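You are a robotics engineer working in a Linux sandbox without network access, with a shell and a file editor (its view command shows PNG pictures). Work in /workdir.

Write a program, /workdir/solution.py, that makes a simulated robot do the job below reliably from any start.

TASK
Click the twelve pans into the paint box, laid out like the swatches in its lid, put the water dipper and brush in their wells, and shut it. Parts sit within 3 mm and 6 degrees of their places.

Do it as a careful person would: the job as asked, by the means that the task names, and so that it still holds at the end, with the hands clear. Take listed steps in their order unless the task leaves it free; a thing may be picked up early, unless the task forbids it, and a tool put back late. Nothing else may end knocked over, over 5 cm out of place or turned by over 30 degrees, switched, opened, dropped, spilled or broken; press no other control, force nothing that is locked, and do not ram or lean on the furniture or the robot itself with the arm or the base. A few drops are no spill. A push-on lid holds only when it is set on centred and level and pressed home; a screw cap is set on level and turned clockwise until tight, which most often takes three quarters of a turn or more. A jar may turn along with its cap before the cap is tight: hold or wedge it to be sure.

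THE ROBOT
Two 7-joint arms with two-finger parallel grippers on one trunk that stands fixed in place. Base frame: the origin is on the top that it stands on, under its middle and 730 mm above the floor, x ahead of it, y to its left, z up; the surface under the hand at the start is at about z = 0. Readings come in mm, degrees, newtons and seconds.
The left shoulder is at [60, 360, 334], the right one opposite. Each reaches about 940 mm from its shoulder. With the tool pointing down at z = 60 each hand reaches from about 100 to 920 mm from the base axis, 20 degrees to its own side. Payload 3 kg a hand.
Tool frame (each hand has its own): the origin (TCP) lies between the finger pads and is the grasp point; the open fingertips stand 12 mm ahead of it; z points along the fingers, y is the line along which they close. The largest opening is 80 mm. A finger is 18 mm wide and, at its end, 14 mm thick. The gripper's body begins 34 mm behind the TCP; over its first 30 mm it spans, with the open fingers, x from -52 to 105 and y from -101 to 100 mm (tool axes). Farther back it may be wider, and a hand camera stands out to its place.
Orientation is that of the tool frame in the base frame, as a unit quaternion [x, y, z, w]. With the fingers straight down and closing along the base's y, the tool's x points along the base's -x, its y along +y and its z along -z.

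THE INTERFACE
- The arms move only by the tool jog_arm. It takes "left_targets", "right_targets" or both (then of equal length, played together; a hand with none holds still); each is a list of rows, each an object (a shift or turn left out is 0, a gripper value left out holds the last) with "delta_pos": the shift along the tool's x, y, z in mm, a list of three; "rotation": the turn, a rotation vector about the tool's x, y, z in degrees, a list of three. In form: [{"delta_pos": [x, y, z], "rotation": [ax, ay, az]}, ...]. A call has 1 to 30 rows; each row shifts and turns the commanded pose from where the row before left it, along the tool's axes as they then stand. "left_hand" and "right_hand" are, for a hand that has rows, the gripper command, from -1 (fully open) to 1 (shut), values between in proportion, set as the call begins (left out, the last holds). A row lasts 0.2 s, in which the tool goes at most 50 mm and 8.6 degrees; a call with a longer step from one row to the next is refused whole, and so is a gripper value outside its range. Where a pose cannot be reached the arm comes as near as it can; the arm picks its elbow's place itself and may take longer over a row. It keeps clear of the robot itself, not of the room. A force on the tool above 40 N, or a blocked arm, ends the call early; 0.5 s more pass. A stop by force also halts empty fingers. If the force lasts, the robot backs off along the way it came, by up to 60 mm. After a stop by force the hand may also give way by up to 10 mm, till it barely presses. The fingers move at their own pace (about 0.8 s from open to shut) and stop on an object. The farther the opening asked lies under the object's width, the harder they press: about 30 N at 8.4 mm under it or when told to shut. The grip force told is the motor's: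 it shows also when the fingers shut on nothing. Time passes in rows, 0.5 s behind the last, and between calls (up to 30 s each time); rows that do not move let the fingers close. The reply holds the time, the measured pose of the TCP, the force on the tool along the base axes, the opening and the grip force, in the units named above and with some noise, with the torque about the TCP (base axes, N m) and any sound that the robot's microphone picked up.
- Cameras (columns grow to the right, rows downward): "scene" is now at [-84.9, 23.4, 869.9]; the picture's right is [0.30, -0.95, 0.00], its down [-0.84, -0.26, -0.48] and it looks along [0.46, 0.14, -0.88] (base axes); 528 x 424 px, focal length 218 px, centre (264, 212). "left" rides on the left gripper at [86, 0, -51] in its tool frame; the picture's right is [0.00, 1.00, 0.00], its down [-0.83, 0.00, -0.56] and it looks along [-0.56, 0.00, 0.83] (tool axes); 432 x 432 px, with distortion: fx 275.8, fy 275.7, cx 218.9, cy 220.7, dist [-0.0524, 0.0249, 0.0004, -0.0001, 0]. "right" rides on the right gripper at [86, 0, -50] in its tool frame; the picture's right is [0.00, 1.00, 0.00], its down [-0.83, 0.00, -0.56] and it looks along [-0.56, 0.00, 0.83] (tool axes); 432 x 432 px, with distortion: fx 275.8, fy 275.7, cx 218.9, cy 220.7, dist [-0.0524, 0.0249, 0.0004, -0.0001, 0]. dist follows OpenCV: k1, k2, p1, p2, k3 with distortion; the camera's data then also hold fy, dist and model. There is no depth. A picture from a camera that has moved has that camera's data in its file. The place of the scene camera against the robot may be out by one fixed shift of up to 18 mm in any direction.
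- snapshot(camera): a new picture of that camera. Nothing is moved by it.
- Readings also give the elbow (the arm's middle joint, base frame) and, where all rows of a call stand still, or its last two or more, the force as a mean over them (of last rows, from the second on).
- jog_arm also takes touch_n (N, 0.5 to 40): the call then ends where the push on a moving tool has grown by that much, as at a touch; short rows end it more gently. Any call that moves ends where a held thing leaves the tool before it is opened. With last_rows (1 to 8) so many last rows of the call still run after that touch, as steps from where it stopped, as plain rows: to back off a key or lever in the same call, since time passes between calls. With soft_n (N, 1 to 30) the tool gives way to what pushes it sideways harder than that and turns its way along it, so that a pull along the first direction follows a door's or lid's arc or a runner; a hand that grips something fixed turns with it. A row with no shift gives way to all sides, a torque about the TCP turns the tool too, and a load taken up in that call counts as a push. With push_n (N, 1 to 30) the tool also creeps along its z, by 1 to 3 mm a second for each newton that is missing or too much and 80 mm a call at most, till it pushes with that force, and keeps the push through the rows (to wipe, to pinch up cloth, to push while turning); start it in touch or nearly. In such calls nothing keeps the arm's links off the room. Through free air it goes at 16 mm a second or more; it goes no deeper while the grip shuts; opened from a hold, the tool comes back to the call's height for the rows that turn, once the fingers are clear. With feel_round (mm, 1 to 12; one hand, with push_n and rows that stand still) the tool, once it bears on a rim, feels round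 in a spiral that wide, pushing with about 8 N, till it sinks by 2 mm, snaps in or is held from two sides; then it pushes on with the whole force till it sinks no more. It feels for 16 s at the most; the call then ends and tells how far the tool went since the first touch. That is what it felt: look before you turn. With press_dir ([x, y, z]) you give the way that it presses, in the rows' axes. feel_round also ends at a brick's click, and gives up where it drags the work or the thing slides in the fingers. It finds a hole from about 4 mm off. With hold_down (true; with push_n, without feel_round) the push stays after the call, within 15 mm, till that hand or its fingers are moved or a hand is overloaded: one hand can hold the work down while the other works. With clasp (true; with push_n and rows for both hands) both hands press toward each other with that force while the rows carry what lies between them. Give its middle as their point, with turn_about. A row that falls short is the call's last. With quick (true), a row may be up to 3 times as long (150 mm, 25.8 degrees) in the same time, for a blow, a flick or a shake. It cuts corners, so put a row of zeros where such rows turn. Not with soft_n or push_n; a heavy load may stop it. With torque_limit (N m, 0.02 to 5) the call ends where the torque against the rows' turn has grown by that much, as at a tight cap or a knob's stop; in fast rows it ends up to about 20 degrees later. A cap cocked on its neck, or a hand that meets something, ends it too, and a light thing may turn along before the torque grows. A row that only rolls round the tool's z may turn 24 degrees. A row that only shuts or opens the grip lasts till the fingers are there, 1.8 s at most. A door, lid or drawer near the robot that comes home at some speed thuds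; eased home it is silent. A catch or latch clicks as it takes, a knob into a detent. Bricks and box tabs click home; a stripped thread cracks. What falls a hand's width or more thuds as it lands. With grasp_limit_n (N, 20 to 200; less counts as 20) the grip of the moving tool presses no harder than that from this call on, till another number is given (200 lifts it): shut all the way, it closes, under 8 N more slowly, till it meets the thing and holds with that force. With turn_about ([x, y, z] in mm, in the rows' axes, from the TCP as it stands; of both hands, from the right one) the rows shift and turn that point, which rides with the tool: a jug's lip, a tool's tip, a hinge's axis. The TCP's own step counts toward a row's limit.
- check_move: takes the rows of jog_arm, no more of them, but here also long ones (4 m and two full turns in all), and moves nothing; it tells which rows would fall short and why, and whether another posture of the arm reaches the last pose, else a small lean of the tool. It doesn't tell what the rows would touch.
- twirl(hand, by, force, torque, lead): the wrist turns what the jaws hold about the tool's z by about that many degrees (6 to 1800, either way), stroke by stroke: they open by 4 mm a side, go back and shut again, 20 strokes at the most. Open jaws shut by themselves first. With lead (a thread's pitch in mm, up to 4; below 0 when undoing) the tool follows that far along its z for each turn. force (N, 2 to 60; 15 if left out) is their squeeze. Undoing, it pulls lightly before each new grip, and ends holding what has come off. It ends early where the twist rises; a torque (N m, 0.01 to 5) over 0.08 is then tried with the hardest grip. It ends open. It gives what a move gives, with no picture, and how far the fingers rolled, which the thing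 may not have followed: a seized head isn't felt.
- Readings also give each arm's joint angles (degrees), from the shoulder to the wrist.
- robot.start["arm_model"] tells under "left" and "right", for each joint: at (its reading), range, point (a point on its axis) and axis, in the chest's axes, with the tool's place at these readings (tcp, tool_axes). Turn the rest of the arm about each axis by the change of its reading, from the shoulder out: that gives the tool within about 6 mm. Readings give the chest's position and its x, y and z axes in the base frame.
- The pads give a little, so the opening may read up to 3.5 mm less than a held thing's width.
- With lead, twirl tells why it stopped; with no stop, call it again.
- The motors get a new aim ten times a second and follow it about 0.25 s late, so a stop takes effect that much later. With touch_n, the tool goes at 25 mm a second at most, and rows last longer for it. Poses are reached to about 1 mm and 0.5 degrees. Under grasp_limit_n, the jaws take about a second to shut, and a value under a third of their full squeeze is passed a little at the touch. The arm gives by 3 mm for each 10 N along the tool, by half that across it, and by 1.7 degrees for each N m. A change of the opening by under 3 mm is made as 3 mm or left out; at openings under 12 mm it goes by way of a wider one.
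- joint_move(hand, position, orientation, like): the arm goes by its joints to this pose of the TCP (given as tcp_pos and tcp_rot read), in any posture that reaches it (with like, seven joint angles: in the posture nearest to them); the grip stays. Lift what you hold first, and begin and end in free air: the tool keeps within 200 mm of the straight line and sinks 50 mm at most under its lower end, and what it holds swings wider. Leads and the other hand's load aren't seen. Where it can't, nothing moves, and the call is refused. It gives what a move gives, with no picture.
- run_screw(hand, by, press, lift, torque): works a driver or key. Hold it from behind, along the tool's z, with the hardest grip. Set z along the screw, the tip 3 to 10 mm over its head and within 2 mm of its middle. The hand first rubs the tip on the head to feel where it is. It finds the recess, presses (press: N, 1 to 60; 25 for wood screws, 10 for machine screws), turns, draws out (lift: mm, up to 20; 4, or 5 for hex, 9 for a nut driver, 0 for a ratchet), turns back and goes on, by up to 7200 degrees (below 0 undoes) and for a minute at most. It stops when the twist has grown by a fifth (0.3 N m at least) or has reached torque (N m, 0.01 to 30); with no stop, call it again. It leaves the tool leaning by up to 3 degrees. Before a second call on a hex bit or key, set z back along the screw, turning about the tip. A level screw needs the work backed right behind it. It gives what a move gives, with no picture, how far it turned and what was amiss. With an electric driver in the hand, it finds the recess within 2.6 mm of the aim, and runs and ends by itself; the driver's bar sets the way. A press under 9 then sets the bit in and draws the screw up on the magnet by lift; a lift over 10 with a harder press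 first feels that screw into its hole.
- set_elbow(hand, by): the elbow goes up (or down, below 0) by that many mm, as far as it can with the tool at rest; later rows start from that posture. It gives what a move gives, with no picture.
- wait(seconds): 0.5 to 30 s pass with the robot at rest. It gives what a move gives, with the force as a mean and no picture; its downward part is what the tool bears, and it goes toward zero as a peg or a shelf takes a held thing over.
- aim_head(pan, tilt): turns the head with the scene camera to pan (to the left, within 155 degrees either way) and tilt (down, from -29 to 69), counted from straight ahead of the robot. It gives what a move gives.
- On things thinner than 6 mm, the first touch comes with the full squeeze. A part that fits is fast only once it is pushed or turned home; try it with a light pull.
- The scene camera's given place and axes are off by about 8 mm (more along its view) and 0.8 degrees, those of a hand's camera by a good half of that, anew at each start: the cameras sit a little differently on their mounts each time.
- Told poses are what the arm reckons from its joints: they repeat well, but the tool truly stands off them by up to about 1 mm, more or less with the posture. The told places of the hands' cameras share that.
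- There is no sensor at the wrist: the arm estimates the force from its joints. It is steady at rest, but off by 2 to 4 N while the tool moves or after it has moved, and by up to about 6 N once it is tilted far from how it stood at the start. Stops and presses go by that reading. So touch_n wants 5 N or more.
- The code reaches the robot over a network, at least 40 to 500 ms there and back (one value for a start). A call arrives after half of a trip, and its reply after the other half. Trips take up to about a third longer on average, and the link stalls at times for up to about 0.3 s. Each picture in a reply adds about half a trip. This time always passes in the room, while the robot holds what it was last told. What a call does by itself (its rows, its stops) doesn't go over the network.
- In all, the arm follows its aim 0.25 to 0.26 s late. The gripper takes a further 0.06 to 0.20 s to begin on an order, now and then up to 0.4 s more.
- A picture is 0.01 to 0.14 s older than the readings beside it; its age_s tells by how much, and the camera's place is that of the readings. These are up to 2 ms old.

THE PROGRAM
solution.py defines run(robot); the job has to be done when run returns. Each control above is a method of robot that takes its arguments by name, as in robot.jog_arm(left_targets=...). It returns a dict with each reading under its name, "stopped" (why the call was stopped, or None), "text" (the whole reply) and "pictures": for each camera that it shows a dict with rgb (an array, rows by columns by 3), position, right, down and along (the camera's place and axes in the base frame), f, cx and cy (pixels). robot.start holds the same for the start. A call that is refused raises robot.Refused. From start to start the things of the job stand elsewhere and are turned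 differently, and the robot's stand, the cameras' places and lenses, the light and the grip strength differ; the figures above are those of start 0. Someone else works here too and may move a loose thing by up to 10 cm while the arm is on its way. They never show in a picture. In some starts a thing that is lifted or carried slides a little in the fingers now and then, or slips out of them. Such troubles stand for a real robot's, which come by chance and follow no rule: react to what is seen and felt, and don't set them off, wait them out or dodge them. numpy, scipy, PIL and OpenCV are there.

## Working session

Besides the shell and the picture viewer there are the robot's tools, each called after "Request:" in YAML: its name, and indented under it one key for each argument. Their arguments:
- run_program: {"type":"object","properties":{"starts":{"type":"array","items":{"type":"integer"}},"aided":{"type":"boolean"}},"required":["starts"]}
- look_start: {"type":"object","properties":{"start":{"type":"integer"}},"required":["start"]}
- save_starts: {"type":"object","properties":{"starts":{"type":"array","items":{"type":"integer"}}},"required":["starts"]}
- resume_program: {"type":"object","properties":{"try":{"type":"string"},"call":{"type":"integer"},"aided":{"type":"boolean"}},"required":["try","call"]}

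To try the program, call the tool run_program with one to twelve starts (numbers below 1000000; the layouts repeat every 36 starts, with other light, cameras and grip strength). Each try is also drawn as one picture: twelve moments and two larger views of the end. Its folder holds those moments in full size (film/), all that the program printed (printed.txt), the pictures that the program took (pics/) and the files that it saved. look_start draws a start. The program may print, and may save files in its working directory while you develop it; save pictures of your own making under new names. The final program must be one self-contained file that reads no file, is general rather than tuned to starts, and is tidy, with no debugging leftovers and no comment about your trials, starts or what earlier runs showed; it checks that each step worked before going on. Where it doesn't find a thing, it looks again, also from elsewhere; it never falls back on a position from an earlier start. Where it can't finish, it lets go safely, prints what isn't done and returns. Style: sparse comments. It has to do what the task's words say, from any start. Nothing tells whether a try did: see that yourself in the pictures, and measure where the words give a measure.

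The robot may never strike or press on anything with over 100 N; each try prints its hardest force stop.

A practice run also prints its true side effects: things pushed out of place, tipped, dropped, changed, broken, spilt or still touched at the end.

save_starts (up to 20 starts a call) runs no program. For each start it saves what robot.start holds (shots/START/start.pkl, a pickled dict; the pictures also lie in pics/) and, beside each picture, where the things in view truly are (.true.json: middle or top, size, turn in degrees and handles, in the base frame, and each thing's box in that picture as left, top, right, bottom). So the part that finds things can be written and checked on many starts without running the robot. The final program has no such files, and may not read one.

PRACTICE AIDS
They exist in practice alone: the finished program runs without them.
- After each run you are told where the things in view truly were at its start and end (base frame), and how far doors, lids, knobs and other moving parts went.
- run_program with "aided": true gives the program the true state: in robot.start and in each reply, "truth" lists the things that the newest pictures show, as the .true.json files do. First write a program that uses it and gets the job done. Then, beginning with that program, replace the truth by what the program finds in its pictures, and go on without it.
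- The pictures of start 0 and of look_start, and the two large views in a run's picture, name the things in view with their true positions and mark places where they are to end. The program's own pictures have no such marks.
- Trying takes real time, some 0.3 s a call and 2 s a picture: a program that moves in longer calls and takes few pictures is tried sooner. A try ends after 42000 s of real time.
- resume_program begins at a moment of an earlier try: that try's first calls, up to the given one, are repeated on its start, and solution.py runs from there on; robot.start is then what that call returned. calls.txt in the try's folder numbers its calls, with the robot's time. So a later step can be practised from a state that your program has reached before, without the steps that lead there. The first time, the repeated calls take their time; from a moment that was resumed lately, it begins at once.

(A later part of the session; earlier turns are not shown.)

Request:
run_program:
  starts: [159,160,161,162,163,164,165,166,167,168,169,193]

```text
start 159: the program ran to its end; ended at 1199 s after 727 calls; force stops 0; side effects: none; picture: runs/034_start159/film.png
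truly, at the start (base frame, mm): paint box middle [560.0, 207.0, 13.0], turned 36.0 degrees; water dipper middle [317.0, -93.0, 17.0], turned -156.0 degrees; watercolor brush middle [835.0, -37.0, 14.0], turned 54.0 degrees; yellow paint pan middle [489.0, 55.0, 15.0], turned -22.0 degrees; orange paint pan middle [320.0, 295.0, 7.0], turned 148.0 degrees; red paint pan middle [242.0, 91.0, 15.0], turned -69.0 degrees; pink paint pan middle [771.0, 326.0, 7.0], turned 70.0 degrees; purple paint pan middle [175.0, 218.0, 7.0], turned -72.0 degrees; blue paint pan middle [749.0, 258.0, 7.0], turned -88.0 degrees; teal paint pan middle [312.0, 64.0, 15.0], turned -153.0 degrees; green paint pan middle [753.0, 121.0, 15.0], turned 96.0 degrees; beige paint pan middle [840.0, 101.0, 15.0], turned -96.0 degrees; brown paint pan middle [730.0, 188.0, 11.0], turned 75.0 degrees; gray paint pan middle [904.0, 182.0, 12.0], turned -71.0 degrees; black paint pan middle [390.0, 78.0, 15.0], turned 173.0 degrees; paint box lid middle [480.0, 317.0, 38.0], turned to 150.0 degrees (shut 0.0, open 150.0)
truly, at the end (base frame, mm): paint box middle [562.0, 207.0, 12.0], turned 37.0 degrees; water dipper middle [608.0, 269.0, 20.0], turned -62.0 degrees; watercolor brush middle [592.0, 169.0, 22.0], turned 37.0 degrees; yellow paint pan middle [473.0, 196.0, 22.0], turned -143.0 degrees; orange paint pan middle [492.0, 210.0, 21.0], turned -143.0 degrees; red paint pan middle [511.0, 224.0, 20.0], turned -143.0 degrees; pink paint pan middle [530.0, 238.0, 19.0], turned 37.0 degrees; purple paint pan middle [548.0, 252.0, 19.0], turned 36.0 degrees; blue paint pan middle [567.0, 266.0, 18.0], turned 37.0 degrees; teal paint pan middle [503.0, 156.0, 24.0], turned -143.0 degrees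; green paint pan middle [522.0, 170.0, 23.0], turned 37.0 degrees; beige paint pan middle [541.0, 184.0, 22.0], turned -143.0 degrees; brown paint pan middle [560.0, 198.0, 21.0], turned 37.0 degrees; gray paint pan middle [578.0, 212.0, 21.0], turned 37.0 degrees; black paint pan middle [597.0, 226.0, 20.0], turned -143.0 degrees; paint box lid middle [563.0, 207.0, 32.0], turned to -0.0 degrees (shut 0.0, open 150.0)
truly, parts that move: paint box lid turns from 0 (shut) to 150 (open) degrees: 150 at the start, -0 to 150 on the way, -0 at the end
The paint box is filled and shut.

start 160: the program ran to its end; ended at 1107 s after 718 calls; force stops 0; side effects: none; picture: runs/034_start160/film.png
truly, at the start (base frame, mm): paint box middle [450.0, 100.0, 15.0], turned -180.0 degrees; water dipper middle [149.0, -11.0, 17.0], turned 41.0 degrees; watercolor brush middle [693.0, -22.0, 14.0], turned -59.0 degrees; orange paint pan middle [160.0, 78.0, 15.0], turned -179.0 degrees; red paint pan middle [219.0, 189.0, 11.0], turned -13.0 degrees; pink paint pan middle [593.0, 94.0, 15.0], turned -37.0 degrees; blue paint pan middle [547.0, 317.0, 7.0], turned 63.0 degrees; teal paint pan middle [73.0, 87.0, 15.0], turned 14.0 degrees; green paint pan middle [642.0, 252.0, 7.0], turned -163.0 degrees; beige paint pan middle [719.0, 99.0, 15.0], turned 178.0 degrees; brown paint pan middle [456.0, 293.0, 7.0], turned 62.0 degrees; gray paint pan middle [798.0, 52.0, 15.0], turned -71.0 degrees; paint box lid middle [450.0, -35.0, 46.0], turned to 150.0 degrees (shut 0.0, open 150.0); green project board middle [450.0, 10.0, 4.0], turned -180.0 degrees; paint box leaflet middle [464.0, -295.0, 133.0], turned -177.0 degrees
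truly, at the end (base frame, mm): paint box middle [451.0, 100.0, 15.0], turned 180.0 degrees; water dipper middle [377.0, 78.0, 26.0], turned -79.0 degrees; watercolor brush middle [449.0, 149.0, 23.0], turned 180.0 degrees; yellow paint pan middle [529.0, 55.0, 24.0], turned 0.0 degrees; orange paint pan middle [505.0, 55.0, 24.0], turned 180.0 degrees; red paint pan middle [482.0, 56.0, 24.0], turned 180.0 degrees; pink paint pan middle [458.0, 56.0, 24.0], turned 0.0 degrees; purple paint pan middle [435.0, 56.0, 24.0], turned 179.0 degrees; blue paint pan middle [411.0, 56.0, 24.0], turned 0.0 degrees; teal paint pan middle [529.0, 105.0, 24.0], turned 0.0 degrees; green paint pan middle [505.0, 105.0, 24.0], turned 180.0 degrees; beige paint pan middle [482.0, 106.0, 24.0], turned 180.0 degrees; brown paint pan middle [458.0, 106.0, 24.0], turned 0.0 degrees; gray paint pan middle [435.0, 106.0, 24.0], turned 180.0 degrees; black paint pan middle [411.0, 106.0, 24.0], turned 180.0 degrees; paint box lid middle [451.0, 100.0, 35.0], turned to -0.0 degrees (shut 0.0, open 150.0)
truly, parts that move: paint box lid turns from 0 (shut) to 150 (open) degrees: 150 at the start, -0 to 150 on the way, -0 at the end
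The paint box is filled and shut.

start 161: the program ran to its end; ended at 1601 s after 1100 calls; force stops 1, the hardest at 47 N; side effects: none; picture: runs/034_start161/film.png
truly, at the start (base frame, mm): paint box middle [550.0, 100.0, 15.0], turned -180.0 degrees; water dipper middle [226.0, -33.0, 17.0], turned 55.0 degrees; watercolor brush middle [843.0, -86.0, 14.0], turned -49.0 degrees; yellow paint pan middle [518.0, 243.0, 7.0], turned -33.0 degrees; orange paint pan middle [185.0, 178.0, 14.0], turned 26.0 degrees; red paint pan middle [309.0, 252.0, 7.0], turned -99.0 degrees; pink paint pan middle [554.0, 298.0, 7.0], turned -47.0 degrees; purple paint pan middle [198.0, 60.0, 15.0], turned -154.0 degrees; blue paint pan middle [569.0, 218.0, 7.0], turned -155.0 degrees; teal paint pan middle [229.0, 139.0, 15.0], turned 20.0 degrees; green paint pan middle [718.0, 293.0, 7.0], turned 168.0 degrees; beige paint pan middle [809.0, 234.0, 7.0], turned -25.0 degrees; brown paint pan middle [783.0, 127.0, 15.0], turned 37.0 degrees; gray paint pan middle [903.0, 265.0, 7.0], turned -55.0 degrees; black paint pan middle [458.0, 232.0, 7.0], turned 41.0 degrees; paint box lid middle [550.0, -35.0, 46.0], turned to 150.0 degrees (shut 0.0, open 150.0)
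truly, at the end (base frame, mm): paint box middle [553.0, 101.0, 15.0], turned 180.0 degrees; water dipper middle [480.0, 78.0, 26.0], turned -35.0 degrees; watercolor brush middle [552.0, 149.0, 23.0], turned 180.0 degrees; yellow paint pan middle [631.0, 57.0, 24.0], turned 0.0 degrees; orange paint pan middle [608.0, 57.0, 24.0], turned 180.0 degrees; red paint pan middle [584.0, 57.0, 24.0], turned 0.0 degrees; pink paint pan middle [561.0, 57.0, 24.0], turned 0.0 degrees; purple paint pan middle [537.0, 57.0, 24.0], turned 180.0 degrees; blue paint pan middle [514.0, 57.0, 24.0], turned 180.0 degrees; teal paint pan middle [631.0, 107.0, 24.0], turned 0.0 degrees; green paint pan middle [608.0, 107.0, 24.0], turned 0.0 degrees; beige paint pan middle [584.0, 107.0, 24.0], turned 0.0 degrees; brown paint pan middle [561.0, 107.0, 24.0], turned 0.0 degrees; gray paint pan middle [537.0, 107.0, 24.0], turned 180.0 degrees; black paint pan middle [514.0, 107.0, 24.0], turned 0.0 degrees; paint box lid middle [553.0, 102.0, 35.0], turned to -0.0 degrees (shut 0.0, open 150.0)
truly, parts that move: paint box lid turns from 0 (shut) to 150 (open) degrees: 150 at the start, -0 to 150 on the way, -0 at the end
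Trying again: the part slipped out of the fingers.
Trying again: the part slipped out of the fingers.
Trying again: no way to take hold of a brush.
Trying again: a brush had to be freed first.
Trying again: a brush had to be freed first.
Trying again: a brush had to be freed first.
Trying again: no way to take hold of a brush.
Trying again: a brush had to be freed first.
The paint box is filled and shut.

start 162: the program ran to its end; ended at 990 s after 753 calls; force stops 0; side effects: none; picture: runs/034_start162/film.png
truly, at the start (base frame, mm): paint box middle [450.0, 100.0, 15.0], turned 180.0 degrees; water dipper middle [131.0, -28.0, 17.0], turned 78.0 degrees; watercolor brush middle [771.0, 29.0, 14.0], turned 2.0 degrees; yellow paint pan middle [320.0, 149.0, 15.0], turned -167.0 degrees; orange paint pan middle [102.0, 99.0, 15.0], turned -15.0 degrees; red paint pan middle [168.0, 58.0, 15.0], turned 102.0 degrees; pink paint pan middle [532.0, 216.0, 7.0], turned 91.0 degrees; purple paint pan middle [220.0, 338.0, 7.0], turned -27.0 degrees; blue paint pan middle [638.0, 129.0, 15.0], turned 117.0 degrees; teal paint pan middle [178.0, 234.0, 7.0], turned -34.0 degrees; green paint pan middle [604.0, 185.0, 10.0], turned -95.0 degrees; beige paint pan middle [740.0, 78.0, 15.0], turned -160.0 degrees; brown paint pan middle [551.0, 328.0, 7.0], turned -18.0 degrees; gray paint pan middle [780.0, 76.0, 15.0], turned -2.0 degrees; black paint pan middle [314.0, 55.0, 15.0], turned 9.0 degrees; paint box lid middle [450.0, -35.0, 46.0], turned to 150.0 degrees (shut 0.0, open 150.0)
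truly, at the end (base frame, mm): paint box middle [445.0, 98.0, 15.0], turned -171.0 degrees; water dipper middle [375.0, 66.0, 26.0], turned -34.0 degrees; watercolor brush middle [437.0, 147.0, 23.0], turned -171.0 degrees; yellow paint pan middle [528.0, 67.0, 24.0], turned -171.0 degrees; orange paint pan middle [505.0, 63.0, 24.0], turned 8.0 degrees; red paint pan middle [482.0, 60.0, 24.0], turned -171.0 degrees; pink paint pan middle [459.0, 56.0, 24.0], turned 9.0 degrees; purple paint pan middle [435.0, 53.0, 24.0], turned 9.0 degrees; blue paint pan middle [412.0, 49.0, 24.0], turned 9.0 degrees; teal paint pan middle [521.0, 116.0, 24.0], turned 8.0 degrees; green paint pan middle [498.0, 112.0, 24.0], turned -171.0 degrees; beige paint pan middle [474.0, 109.0, 24.0], turned -171.0 degrees; brown paint pan middle [451.0, 105.0, 24.0], turned 8.0 degrees; gray paint pan middle [428.0, 102.0, 24.0], turned 9.0 degrees; black paint pan middle [405.0, 99.0, 24.0], turned 8.0 degrees; paint box lid middle [445.0, 99.0, 35.0], turned to -0.0 degrees (shut 0.0, open 150.0)
truly, parts that move: paint box lid turns from 0 (shut) to 150 (open) degrees: 150 at the start, -0 to 150 on the way, -0 at the end
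Trying again: the fingers met something on their way down.
The paint box is filled and shut.

start 163: the program ran to its end; ended at 1464 s after 877 calls; force stops 0; side effects: none; picture: runs/034_start163/film.png
truly, at the start (base frame, mm): paint box middle [550.0, 150.0, 15.0], turned -180.0 degrees; water dipper middle [246.0, 21.0, 17.0], turned 143.0 degrees; watercolor brush middle [761.0, 84.0, 14.0], turned -151.0 degrees; yellow paint pan middle [421.0, 148.0, 15.0], turned -151.0 degrees; orange paint pan middle [235.0, 147.0, 15.0], turned -35.0 degrees; red paint pan middle [329.0, 381.0, 7.0], turned -75.0 degrees; pink paint pan middle [575.0, 384.0, 7.0], turned -43.0 degrees; purple paint pan middle [330.0, 204.0, 15.0], turned 102.0 degrees; blue paint pan middle [554.0, 280.0, 7.0], turned -35.0 degrees; teal paint pan middle [211.0, 195.0, 15.0], turned 137.0 degrees; green paint pan middle [754.0, 200.0, 15.0], turned 91.0 degrees; beige paint pan middle [926.0, 246.0, 10.0], turned 68.0 degrees; brown paint pan middle [658.0, 279.0, 7.0], turned 137.0 degrees; gray paint pan middle [836.0, 236.0, 11.0], turned -47.0 degrees; black paint pan middle [480.0, 273.0, 7.0], turned -170.0 degrees; paint box lid middle [550.0, 15.0, 46.0], turned to 150.0 degrees (shut 0.0, open 150.0)
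truly, at the end (base frame, mm): paint box middle [551.0, 150.0, 15.0], turned -180.0 degrees; water dipper middle [478.0, 128.0, 26.0], turned 54.0 degrees; watercolor brush middle [551.0, 199.0, 23.0], turned -180.0 degrees; yellow paint pan middle [629.0, 106.0, 24.0], turned -180.0 degrees; orange paint pan middle [605.0, 106.0, 24.0], turned 0.0 degrees; red paint pan middle [582.0, 106.0, 24.0], turned 0.0 degrees; pink paint pan middle [558.0, 106.0, 24.0], turned 0.0 degrees; purple paint pan middle [535.0, 106.0, 24.0], turned -179.0 degrees; blue paint pan middle [511.0, 106.0, 24.0], turned -180.0 degrees; teal paint pan middle [629.0, 156.0, 24.0], turned -180.0 degrees; green paint pan middle [605.0, 156.0, 24.0], turned 0.0 degrees; brown paint pan middle [558.0, 156.0, 24.0], turned 180.0 degrees; gray paint pan middle [535.0, 156.0, 24.0], turned 0.0 degrees; black paint pan middle [511.0, 156.0, 24.0], turned 180.0 degrees; paint box lid middle [551.0, 15.0, 46.0], turned to 150.0 degrees (shut 0.0, open 150.0); green project board middle [550.0, 60.0, 4.0], turned -180.0 degrees
truly, parts that move: paint box lid turns from 0 (shut) to 150 (open) degrees: 150 at the start, 150 to 150 on the way, 150 at the end
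Trying again: the part slipped out of the fingers.
Not done: 1 pan not in place, lid not shut.

start 164: the program ran to its end; ended at 1178 s after 859 calls; force stops 0; side effects: none; picture: runs/034_start164/film.png
truly, at the start (base frame, mm): paint box middle [550.0, 100.0, 15.0], turned -180.0 degrees; water dipper middle [263.0, -3.0, 17.0], turned -62.0 degrees; watercolor brush middle [879.0, -12.0, 14.0], turned -42.0 degrees; yellow paint pan middle [390.0, 146.0, 15.0], turned 162.0 degrees; orange paint pan middle [308.0, 257.0, 7.0], turned 31.0 degrees; red paint pan middle [236.0, 144.0, 15.0], turned 52.0 degrees; pink paint pan middle [615.0, 273.0, 7.0], turned 87.0 degrees; purple paint pan middle [226.0, 96.0, 15.0], turned -172.0 degrees; blue paint pan middle [548.0, 246.0, 7.0], turned 48.0 degrees; teal paint pan middle [289.0, 52.0, 15.0], turned 75.0 degrees; green paint pan middle [688.0, 262.0, 7.0], turned -25.0 degrees; beige paint pan middle [915.0, 145.0, 15.0], turned 18.0 degrees; brown paint pan middle [610.0, 202.0, 7.0], turned 124.0 degrees; gray paint pan middle [865.0, 90.0, 15.0], turned -9.0 degrees; black paint pan middle [423.0, 83.0, 15.0], turned 11.0 degrees; paint box lid middle [550.0, -35.0, 46.0], turned to 150.0 degrees (shut 0.0, open 150.0)
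truly, at the end (base frame, mm): paint box middle [551.0, 100.0, 15.0], turned -180.0 degrees; water dipper middle [478.0, 77.0, 26.0], turned -149.0 degrees; watercolor brush middle [550.0, 149.0, 23.0], turned -180.0 degrees; yellow paint pan middle [629.0, 56.0, 24.0], turned -180.0 degrees; orange paint pan middle [605.0, 56.0, 24.0], turned 0.0 degrees; red paint pan middle [582.0, 56.0, 24.0], turned 180.0 degrees; pink paint pan middle [558.0, 56.0, 24.0], turned 0.0 degrees; purple paint pan middle [535.0, 56.0, 24.0], turned 180.0 degrees; blue paint pan middle [511.0, 56.0, 24.0], turned 0.0 degrees; teal paint pan middle [629.0, 106.0, 24.0], turned -180.0 degrees; green paint pan middle [605.0, 106.0, 24.0], turned 0.0 degrees; beige paint pan middle [582.0, 106.0, 24.0], turned 180.0 degrees; brown paint pan middle [558.0, 106.0, 24.0], turned -180.0 degrees; gray paint pan middle [535.0, 106.0, 24.0], turned 0.0 degrees; black paint pan middle [511.0, 106.0, 24.0], turned 0.0 degrees; paint box lid middle [551.0, 101.0, 35.0], turned to -0.0 degrees (shut 0.0, open 150.0)
truly, parts that move: paint box lid turns from 0 (shut) to 150 (open) degrees: 150 at the start, -0 to 150 on the way, -0 at the end
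Trying again: the fingers met something on their way down.
The paint box is filled and shut.

start 165: the program ran to its end; ended at 1342 s after 836 calls; force stops 0; side effects: none; picture: runs/034_start165/film.png
truly, at the start (base frame, mm): paint box middle [450.0, 100.0, 15.0], turned -180.0 degrees; water dipper middle [201.0, -33.0, 17.0], turned 91.0 degrees; watercolor brush middle [749.0, -55.0, 14.0], turned 58.0 degrees; yellow paint pan middle [298.0, 246.0, 7.0], turned 3.0 degrees; orange paint pan middle [201.0, 99.0, 15.0], turned 149.0 degrees; red paint pan middle [155.0, 124.0, 15.0], turned 95.0 degrees; pink paint pan middle [514.0, 284.0, 7.0], turned 37.0 degrees; purple paint pan middle [200.0, 234.0, 7.0], turned -149.0 degrees; blue paint pan middle [463.0, 217.0, 7.0], turned 11.0 degrees; teal paint pan middle [112.0, 174.0, 15.0], turned 35.0 degrees; green paint pan middle [692.0, 143.0, 15.0], turned 19.0 degrees; beige paint pan middle [765.0, 53.0, 15.0], turned -88.0 degrees; brown paint pan middle [704.0, 99.0, 15.0], turned 71.0 degrees; gray paint pan middle [791.0, 288.0, 7.0], turned -115.0 degrees; black paint pan middle [290.0, 181.0, 12.0], turned 2.0 degrees; paint box lid middle [450.0, -35.0, 46.0], turned to 150.0 degrees (shut 0.0, open 150.0)
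truly, at the end (base frame, mm): paint box middle [451.0, 100.0, 15.0], turned -180.0 degrees; water dipper middle [377.0, 78.0, 26.0], turned -2.0 degrees; watercolor brush middle [450.0, 149.0, 23.0], turned -180.0 degrees; yellow paint pan middle [529.0, 56.0, 24.0], turned 0.0 degrees; orange paint pan middle [505.0, 56.0, 24.0], turned -180.0 degrees; red paint pan middle [482.0, 56.0, 24.0], turned 180.0 degrees; pink paint pan middle [458.0, 56.0, 24.0], turned 0.0 degrees; purple paint pan middle [435.0, 56.0, 24.0], turned -180.0 degrees; blue paint pan middle [411.0, 56.0, 24.0], turned 0.0 degrees; teal paint pan middle [529.0, 106.0, 24.0], turned -180.0 degrees; green paint pan middle [505.0, 106.0, 24.0], turned 1.0 degrees; beige paint pan middle [482.0, 106.0, 24.0], turned 0.0 degrees; brown paint pan middle [458.0, 106.0, 24.0], turned 0.0 degrees; gray paint pan middle [435.0, 106.0, 24.0], turned -180.0 degrees; black paint pan middle [411.0, 106.0, 24.0], turned 0.0 degrees; paint box lid middle [451.0, 101.0, 35.0], turned to -0.0 degrees (shut 0.0, open 150.0)
truly, parts that move: paint box lid turns from 0 (shut) to 150 (open) degrees: 150 at the start, -0 to 150 on the way, -0 at the end
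Trying again: the part slipped out of the fingers.
The paint box is filled and shut.

start 166: the program ran to its end; ended at 1019 s after 741 calls; force stops 0; side effects: none; picture: runs/034_start166/film.png
truly, at the start (base frame, mm): paint box middle [450.0, 100.0, 15.0], turned -180.0 degrees; water dipper middle [211.0, -26.0, 17.0], turned -89.0 degrees; watercolor brush middle [734.0, -15.0, 14.0], turned -86.0 degrees; yellow paint pan middle [370.0, 208.0, 7.0], turned -1.0 degrees; orange paint pan middle [80.0, 141.0, 15.0], turned -76.0 degrees; red paint pan middle [127.0, 154.0, 15.0], turned 45.0 degrees; pink paint pan middle [704.0, 274.0, 7.0], turned 150.0 degrees; purple paint pan middle [227.0, 169.0, 15.0], turned -161.0 degrees; blue paint pan middle [520.0, 240.0, 7.0], turned 93.0 degrees; teal paint pan middle [221.0, 242.0, 7.0], turned 161.0 degrees; green paint pan middle [461.0, 226.0, 7.0], turned 111.0 degrees; beige paint pan middle [788.0, 65.0, 15.0], turned 94.0 degrees; brown paint pan middle [494.0, 334.0, 7.0], turned 105.0 degrees; gray paint pan middle [721.0, 129.0, 15.0], turned -71.0 degrees; black paint pan middle [290.0, 78.0, 15.0], turned 173.0 degrees; paint box lid middle [450.0, -35.0, 46.0], turned to 150.0 degrees (shut 0.0, open 150.0)
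truly, at the end (base frame, mm): paint box middle [450.0, 100.0, 15.0], turned -180.0 degrees; water dipper middle [377.0, 78.0, 26.0], turned -178.0 degrees; watercolor brush middle [451.0, 149.0, 23.0], turned 180.0 degrees; yellow paint pan middle [528.0, 56.0, 24.0], turned 0.0 degrees; orange paint pan middle [505.0, 56.0, 24.0], turned 0.0 degrees; red paint pan middle [481.0, 56.0, 24.0], turned -180.0 degrees; pink paint pan middle [458.0, 56.0, 24.0], turned -180.0 degrees; purple paint pan middle [434.0, 56.0, 24.0], turned -180.0 degrees; blue paint pan middle [411.0, 56.0, 24.0], turned 0.0 degrees; teal paint pan middle [528.0, 106.0, 24.0], turned 180.0 degrees; green paint pan middle [505.0, 106.0, 24.0], turned -180.0 degrees; beige paint pan middle [481.0, 106.0, 24.0], turned 0.0 degrees; brown paint pan middle [458.0, 106.0, 24.0], turned 0.0 degrees; gray paint pan middle [434.0, 106.0, 24.0], turned -180.0 degrees; black paint pan middle [411.0, 106.0, 24.0], turned -180.0 degrees; paint box lid middle [450.0, 101.0, 35.0], turned to -0.0 degrees (shut 0.0, open 150.0)
truly, parts that move: paint box lid turns from 0 (shut) to 150 (open) degrees: 150 at the start, -0 to 150 on the way, -0 at the end
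The paint box is filled and shut.

start 167: the program ran to its end; ended at 976 s after 755 calls; force stops 0; side effects: none; picture: runs/034_start167/film.png
truly, at the start (base frame, mm): paint box middle [550.0, 150.0, 15.0], turned -180.0 degrees; water dipper middle [292.0, 15.0, 17.0], turned -137.0 degrees; watercolor brush middle [847.0, -10.0, 14.0], turned 21.0 degrees; yellow paint pan middle [484.0, 334.0, 7.0], turned -142.0 degrees; orange paint pan middle [205.0, 128.0, 15.0], turned -151.0 degrees; red paint pan middle [251.0, 179.0, 15.0], turned -66.0 degrees; pink paint pan middle [776.0, 308.0, 7.0], turned -101.0 degrees; purple paint pan middle [300.0, 266.0, 7.0], turned -88.0 degrees; blue paint pan middle [779.0, 206.0, 15.0], turned -94.0 degrees; teal paint pan middle [251.0, 337.0, 7.0], turned 111.0 degrees; green paint pan middle [566.0, 321.0, 7.0], turned -41.0 degrees; beige paint pan middle [893.0, 283.0, 7.0], turned -156.0 degrees; brown paint pan middle [790.0, 159.0, 15.0], turned -51.0 degrees; gray paint pan middle [907.0, 155.0, 15.0], turned -88.0 degrees; black paint pan middle [445.0, 274.0, 7.0], turned 58.0 degrees; paint box lid middle [550.0, 15.0, 46.0], turned to 150.0 degrees (shut 0.0, open 150.0)
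truly, at the end (base frame, mm): paint box middle [554.0, 140.0, 15.0], turned 177.0 degrees; water dipper middle [480.0, 122.0, 26.0], turned 130.0 degrees; watercolor brush middle [554.0, 188.0, 23.0], turned 177.0 degrees; yellow paint pan middle [629.0, 91.0, 24.0], turned 177.0 degrees; orange paint pan middle [606.0, 92.0, 24.0], turned 177.0 degrees; red paint pan middle [582.0, 94.0, 24.0], turned -3.0 degrees; pink paint pan middle [559.0, 95.0, 24.0], turned 177.0 degrees; purple paint pan middle [535.0, 97.0, 24.0], turned 177.0 degrees; blue paint pan middle [512.0, 98.0, 24.0], turned 176.0 degrees; teal paint pan middle [632.0, 141.0, 24.0], turned 177.0 degrees; green paint pan middle [609.0, 142.0, 24.0], turned -3.0 degrees; beige paint pan middle [585.0, 144.0, 24.0], turned -3.0 degrees; brown paint pan middle [562.0, 145.0, 24.0], turned -3.0 degrees; gray paint pan middle [538.0, 146.0, 24.0], turned -3.0 degrees; black paint pan middle [515.0, 148.0, 24.0], turned -4.0 degrees; paint box lid middle [554.0, 141.0, 35.0], turned to -0.0 degrees (shut 0.0, open 150.0)
truly, parts that move: paint box lid turns from 0 (shut) to 150 (open) degrees: 150 at the start, -0 to 150 on the way, -0 at the end
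The paint box is filled and shut.

start 168: the program ran to its end; ended at 1085 s after 735 calls; force stops 0; side effects: none; picture: runs/034_start168/film.png
truly, at the start (base frame, mm): paint box middle [552.0, 226.0, 14.0], turned 178.0 degrees; water dipper middle [224.0, 75.0, 17.0], turned -9.0 degrees; watercolor brush middle [807.0, 22.0, 14.0], turned 41.0 degrees; yellow paint pan middle [411.0, 229.0, 13.0], turned -4.0 degrees; orange paint pan middle [164.0, 180.0, 13.0], turned 129.0 degrees; red paint pan middle [319.0, 312.0, 7.0], turned 64.0 degrees; pink paint pan middle [794.0, 115.0, 15.0], turned 12.0 degrees; purple paint pan middle [282.0, 130.0, 15.0], turned -123.0 degrees; blue paint pan middle [774.0, 186.0, 15.0], turned -121.0 degrees; teal paint pan middle [225.0, 203.0, 15.0], turned -155.0 degrees; green paint pan middle [660.0, 386.0, 7.0], turned -95.0 degrees; beige paint pan middle [828.0, 282.0, 7.0], turned 79.0 degrees; brown paint pan middle [601.0, 344.0, 7.0], turned -69.0 degrees; gray paint pan middle [893.0, 137.0, 15.0], turned 151.0 degrees; black paint pan middle [390.0, 128.0, 15.0], turned 173.0 degrees; paint box lid middle [547.0, 92.0, 48.0], turned to 150.0 degrees (shut 0.0, open 150.0)
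truly, at the end (base frame, mm): paint box middle [555.0, 226.0, 14.0], turned 178.0 degrees; water dipper middle [480.0, 206.0, 25.0], turned -104.0 degrees; watercolor brush middle [556.0, 276.0, 21.0], turned 178.0 degrees; yellow paint pan middle [631.0, 179.0, 24.0], turned -2.0 degrees; orange paint pan middle [607.0, 180.0, 24.0], turned 178.0 degrees; red paint pan middle [584.0, 181.0, 24.0], turned -2.0 degrees; pink paint pan middle [560.0, 182.0, 24.0], turned -2.0 degrees; purple paint pan middle [537.0, 183.0, 24.0], turned 178.0 degrees; blue paint pan middle [513.0, 183.0, 24.0], turned 178.0 degrees; teal paint pan middle [633.0, 229.0, 23.0], turned 178.0 degrees; green paint pan middle [609.0, 230.0, 23.0], turned -2.0 degrees; beige paint pan middle [586.0, 231.0, 22.0], turned -2.0 degrees; brown paint pan middle [562.0, 232.0, 22.0], turned -2.0 degrees; gray paint pan middle [539.0, 232.0, 22.0], turned -2.0 degrees; black paint pan middle [515.0, 233.0, 22.0], turned 178.0 degrees; paint box lid middle [555.0, 227.0, 34.0], turned to -0.0 degrees (shut 0.0, open 150.0)
truly, parts that move: paint box lid turns from 0 (shut) to 150 (open) degrees: 150 at the start, -0 to 150 on the way, -0 at the end
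The paint box is filled and shut.

start 169: the program ran to its end; ended at 858 s after 685 calls; force stops 0; side effects: none; picture: runs/034_start169/film.png
truly, at the start (base frame, mm): paint box middle [550.0, 100.0, 15.0], turned -180.0 degrees; water dipper middle [300.0, -16.0, 17.0], turned -177.0 degrees; watercolor brush middle [855.0, -25.0, 14.0], turned 170.0 degrees; yellow paint pan middle [413.0, 156.0, 15.0], turned -27.0 degrees; orange paint pan middle [199.0, 95.0, 15.0], turned 32.0 degrees; red paint pan middle [298.0, 148.0, 15.0], turned 69.0 degrees; pink paint pan middle [749.0, 325.0, 7.0], turned 62.0 degrees; purple paint pan middle [306.0, 62.0, 15.0], turned -22.0 degrees; blue paint pan middle [710.0, 78.0, 15.0], turned -160.0 degrees; teal paint pan middle [287.0, 231.0, 7.0], turned -140.0 degrees; green paint pan middle [526.0, 226.0, 7.0], turned 46.0 degrees; beige paint pan middle [812.0, 77.0, 15.0], turned -16.0 degrees; brown paint pan middle [592.0, 283.0, 7.0], turned -89.0 degrees; gray paint pan middle [909.0, 110.0, 15.0], turned -69.0 degrees; black paint pan middle [401.0, 93.0, 15.0], turned 13.0 degrees; paint box lid middle [550.0, -35.0, 46.0], turned to 150.0 degrees (shut 0.0, open 150.0)
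truly, at the end (base frame, mm): paint box middle [551.0, 100.0, 15.0], turned -180.0 degrees; water dipper middle [478.0, 77.0, 26.0], turned 65.0 degrees; watercolor brush middle [551.0, 148.0, 23.0], turned -180.0 degrees; yellow paint pan middle [629.0, 56.0, 24.0], turned 0.0 degrees; orange paint pan middle [605.0, 56.0, 24.0], turned 180.0 degrees; red paint pan middle [582.0, 56.0, 24.0], turned 180.0 degrees; pink paint pan middle [558.0, 56.0, 24.0], turned 0.0 degrees; purple paint pan middle [535.0, 56.0, 24.0], turned 0.0 degrees; blue paint pan middle [511.0, 56.0, 24.0], turned 180.0 degrees; teal paint pan middle [629.0, 106.0, 24.0], turned -179.0 degrees; green paint pan middle [605.0, 106.0, 24.0], turned 0.0 degrees; beige paint pan middle [582.0, 106.0, 24.0], turned 0.0 degrees; brown paint pan middle [558.0, 106.0, 24.0], turned 0.0 degrees; gray paint pan middle [535.0, 106.0, 24.0], turned 0.0 degrees; black paint pan middle [511.0, 106.0, 24.0], turned 0.0 degrees; paint box lid middle [551.0, 100.0, 35.0], turned to -0.0 degrees (shut 0.0, open 150.0)
truly, parts that move: paint box lid turns from 0 (shut) to 150 (open) degrees: 150 at the start, -0 to 150 on the way, -0 at the end
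The paint box is filled and shut.

start 193: the program ran to its end; ended at 1220 s after 773 calls; force stops 0; side effects: none; picture: runs/034_start193/film.png
truly, at the start (base frame, mm): paint box middle [500.0, 100.0, 15.0], turned -180.0 degrees; water dipper middle [226.0, -71.0, 17.0], turned -15.0 degrees; watercolor brush middle [761.0, -70.0, 14.0], turned 28.0 degrees; yellow paint pan middle [380.0, 252.0, 7.0], turned 118.0 degrees; orange paint pan middle [189.0, 122.0, 15.0], turned 44.0 degrees; red paint pan middle [241.0, 211.0, 7.0], turned 145.0 degrees; pink paint pan middle [663.0, 147.0, 15.0], turned 114.0 degrees; purple paint pan middle [205.0, 50.0, 15.0], turned -39.0 degrees; blue paint pan middle [659.0, 286.0, 7.0], turned 116.0 degrees; teal paint pan middle [128.0, 123.0, 15.0], turned 18.0 degrees; green paint pan middle [603.0, 216.0, 7.0], turned 43.0 degrees; beige paint pan middle [809.0, 152.0, 15.0], turned -28.0 degrees; brown paint pan middle [624.0, 60.0, 15.0], turned -172.0 degrees; gray paint pan middle [859.0, 168.0, 15.0], turned -23.0 degrees; black paint pan middle [362.0, 160.0, 15.0], turned -170.0 degrees; paint box lid middle [500.0, -35.0, 46.0], turned to 150.0 degrees (shut 0.0, open 150.0)
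truly, at the end (base frame, mm): paint box middle [501.0, 99.0, 15.0], turned 180.0 degrees; water dipper middle [428.0, 77.0, 26.0], turned -135.0 degrees; watercolor brush middle [501.0, 148.0, 23.0], turned -180.0 degrees; yellow paint pan middle [579.0, 55.0, 24.0], turned 180.0 degrees; orange paint pan middle [555.0, 55.0, 24.0], turned 180.0 degrees; red paint pan middle [532.0, 55.0, 24.0], turned 179.0 degrees; pink paint pan middle [508.0, 55.0, 24.0], turned -180.0 degrees; purple paint pan middle [485.0, 55.0, 24.0], turned 0.0 degrees; blue paint pan middle [461.0, 56.0, 24.0], turned 0.0 degrees; teal paint pan middle [579.0, 105.0, 24.0], turned 0.0 degrees; green paint pan middle [555.0, 105.0, 24.0], turned 0.0 degrees; beige paint pan middle [532.0, 105.0, 24.0], turned 0.0 degrees; brown paint pan middle [508.0, 105.0, 24.0], turned 180.0 degrees; gray paint pan middle [485.0, 105.0, 24.0], turned 0.0 degrees; black paint pan middle [461.0, 106.0, 24.0], turned 180.0 degrees; paint box lid middle [501.0, 100.0, 35.0], turned to -0.0 degrees (shut 0.0, open 150.0)
truly, parts that move: paint box lid turns from 0 (shut) to 150 (open) degrees: 150 at the start, -0 to 150 on the way, -0 at the end
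Trying again: the part slipped out of the fingers.
The paint box is filled and shut.
```

View /workdir/runs/034_start163/film.png

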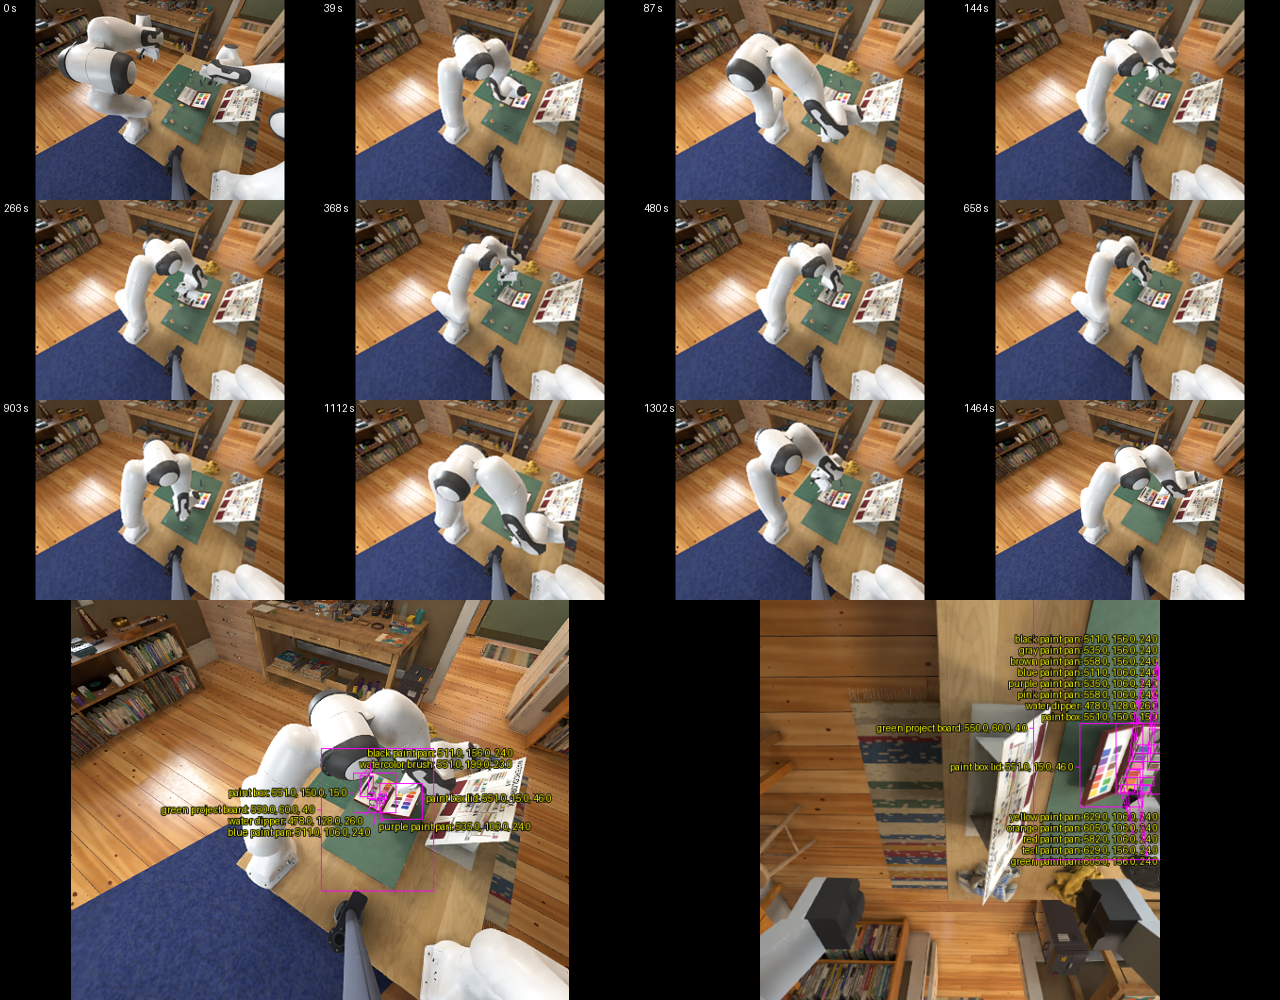

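```bash
cd /workdir && cp solution.py dev/solution_run034.py && cp -r src dev/src_run034 && ls runs/034_start163 runs/034_start163/film && ls runs/034_start163/pics | wc -l && grep -n -i "left the\|heard\|thud" runs/034_start163/calls.txt | head -40; head -5 runs/034_start163/calls.txt; cat dev/pv.py
```

```text
runs/034_start163:
calls.txt
film
film.png
pics
printed.txt
solution.py

runs/034_start163/film:
00_0s.png
01_39s.png
02_87s.png
03_144s.png
04_266s.png
05_368s.png
06_480s.png
07_658s.png
08_903s.png
09_1112s.png
10_1302s.png
11_1464s.png
328
1 2.7 s joint_move
2 4.6 s joint_move
3 5.8 s wait
4 6.0 s snapshot
5 8.0 s joint_move
"""views from the pics folder of a final-build run"""
import sys,json; sys.path.insert(0,'/workdir/dev')
from off import *
def pic(f):
    p=json.load(open(f[:-4]+'.json')); p['rgb']=cv2.imread(f)[...,::-1].copy(); return p
def pic_views(run):
    cam=Log('026_start117').cam; out=[]
    for f in sorted(glob.glob(f'/workdir/runs/{run}/pics/*_left.png'))[1:]:
        p=pic(f); v=View(p,cam,80,None); v.raw=p['rgb']; v.i=f[-12:-9]; out.append(v)
    return cam,out
```

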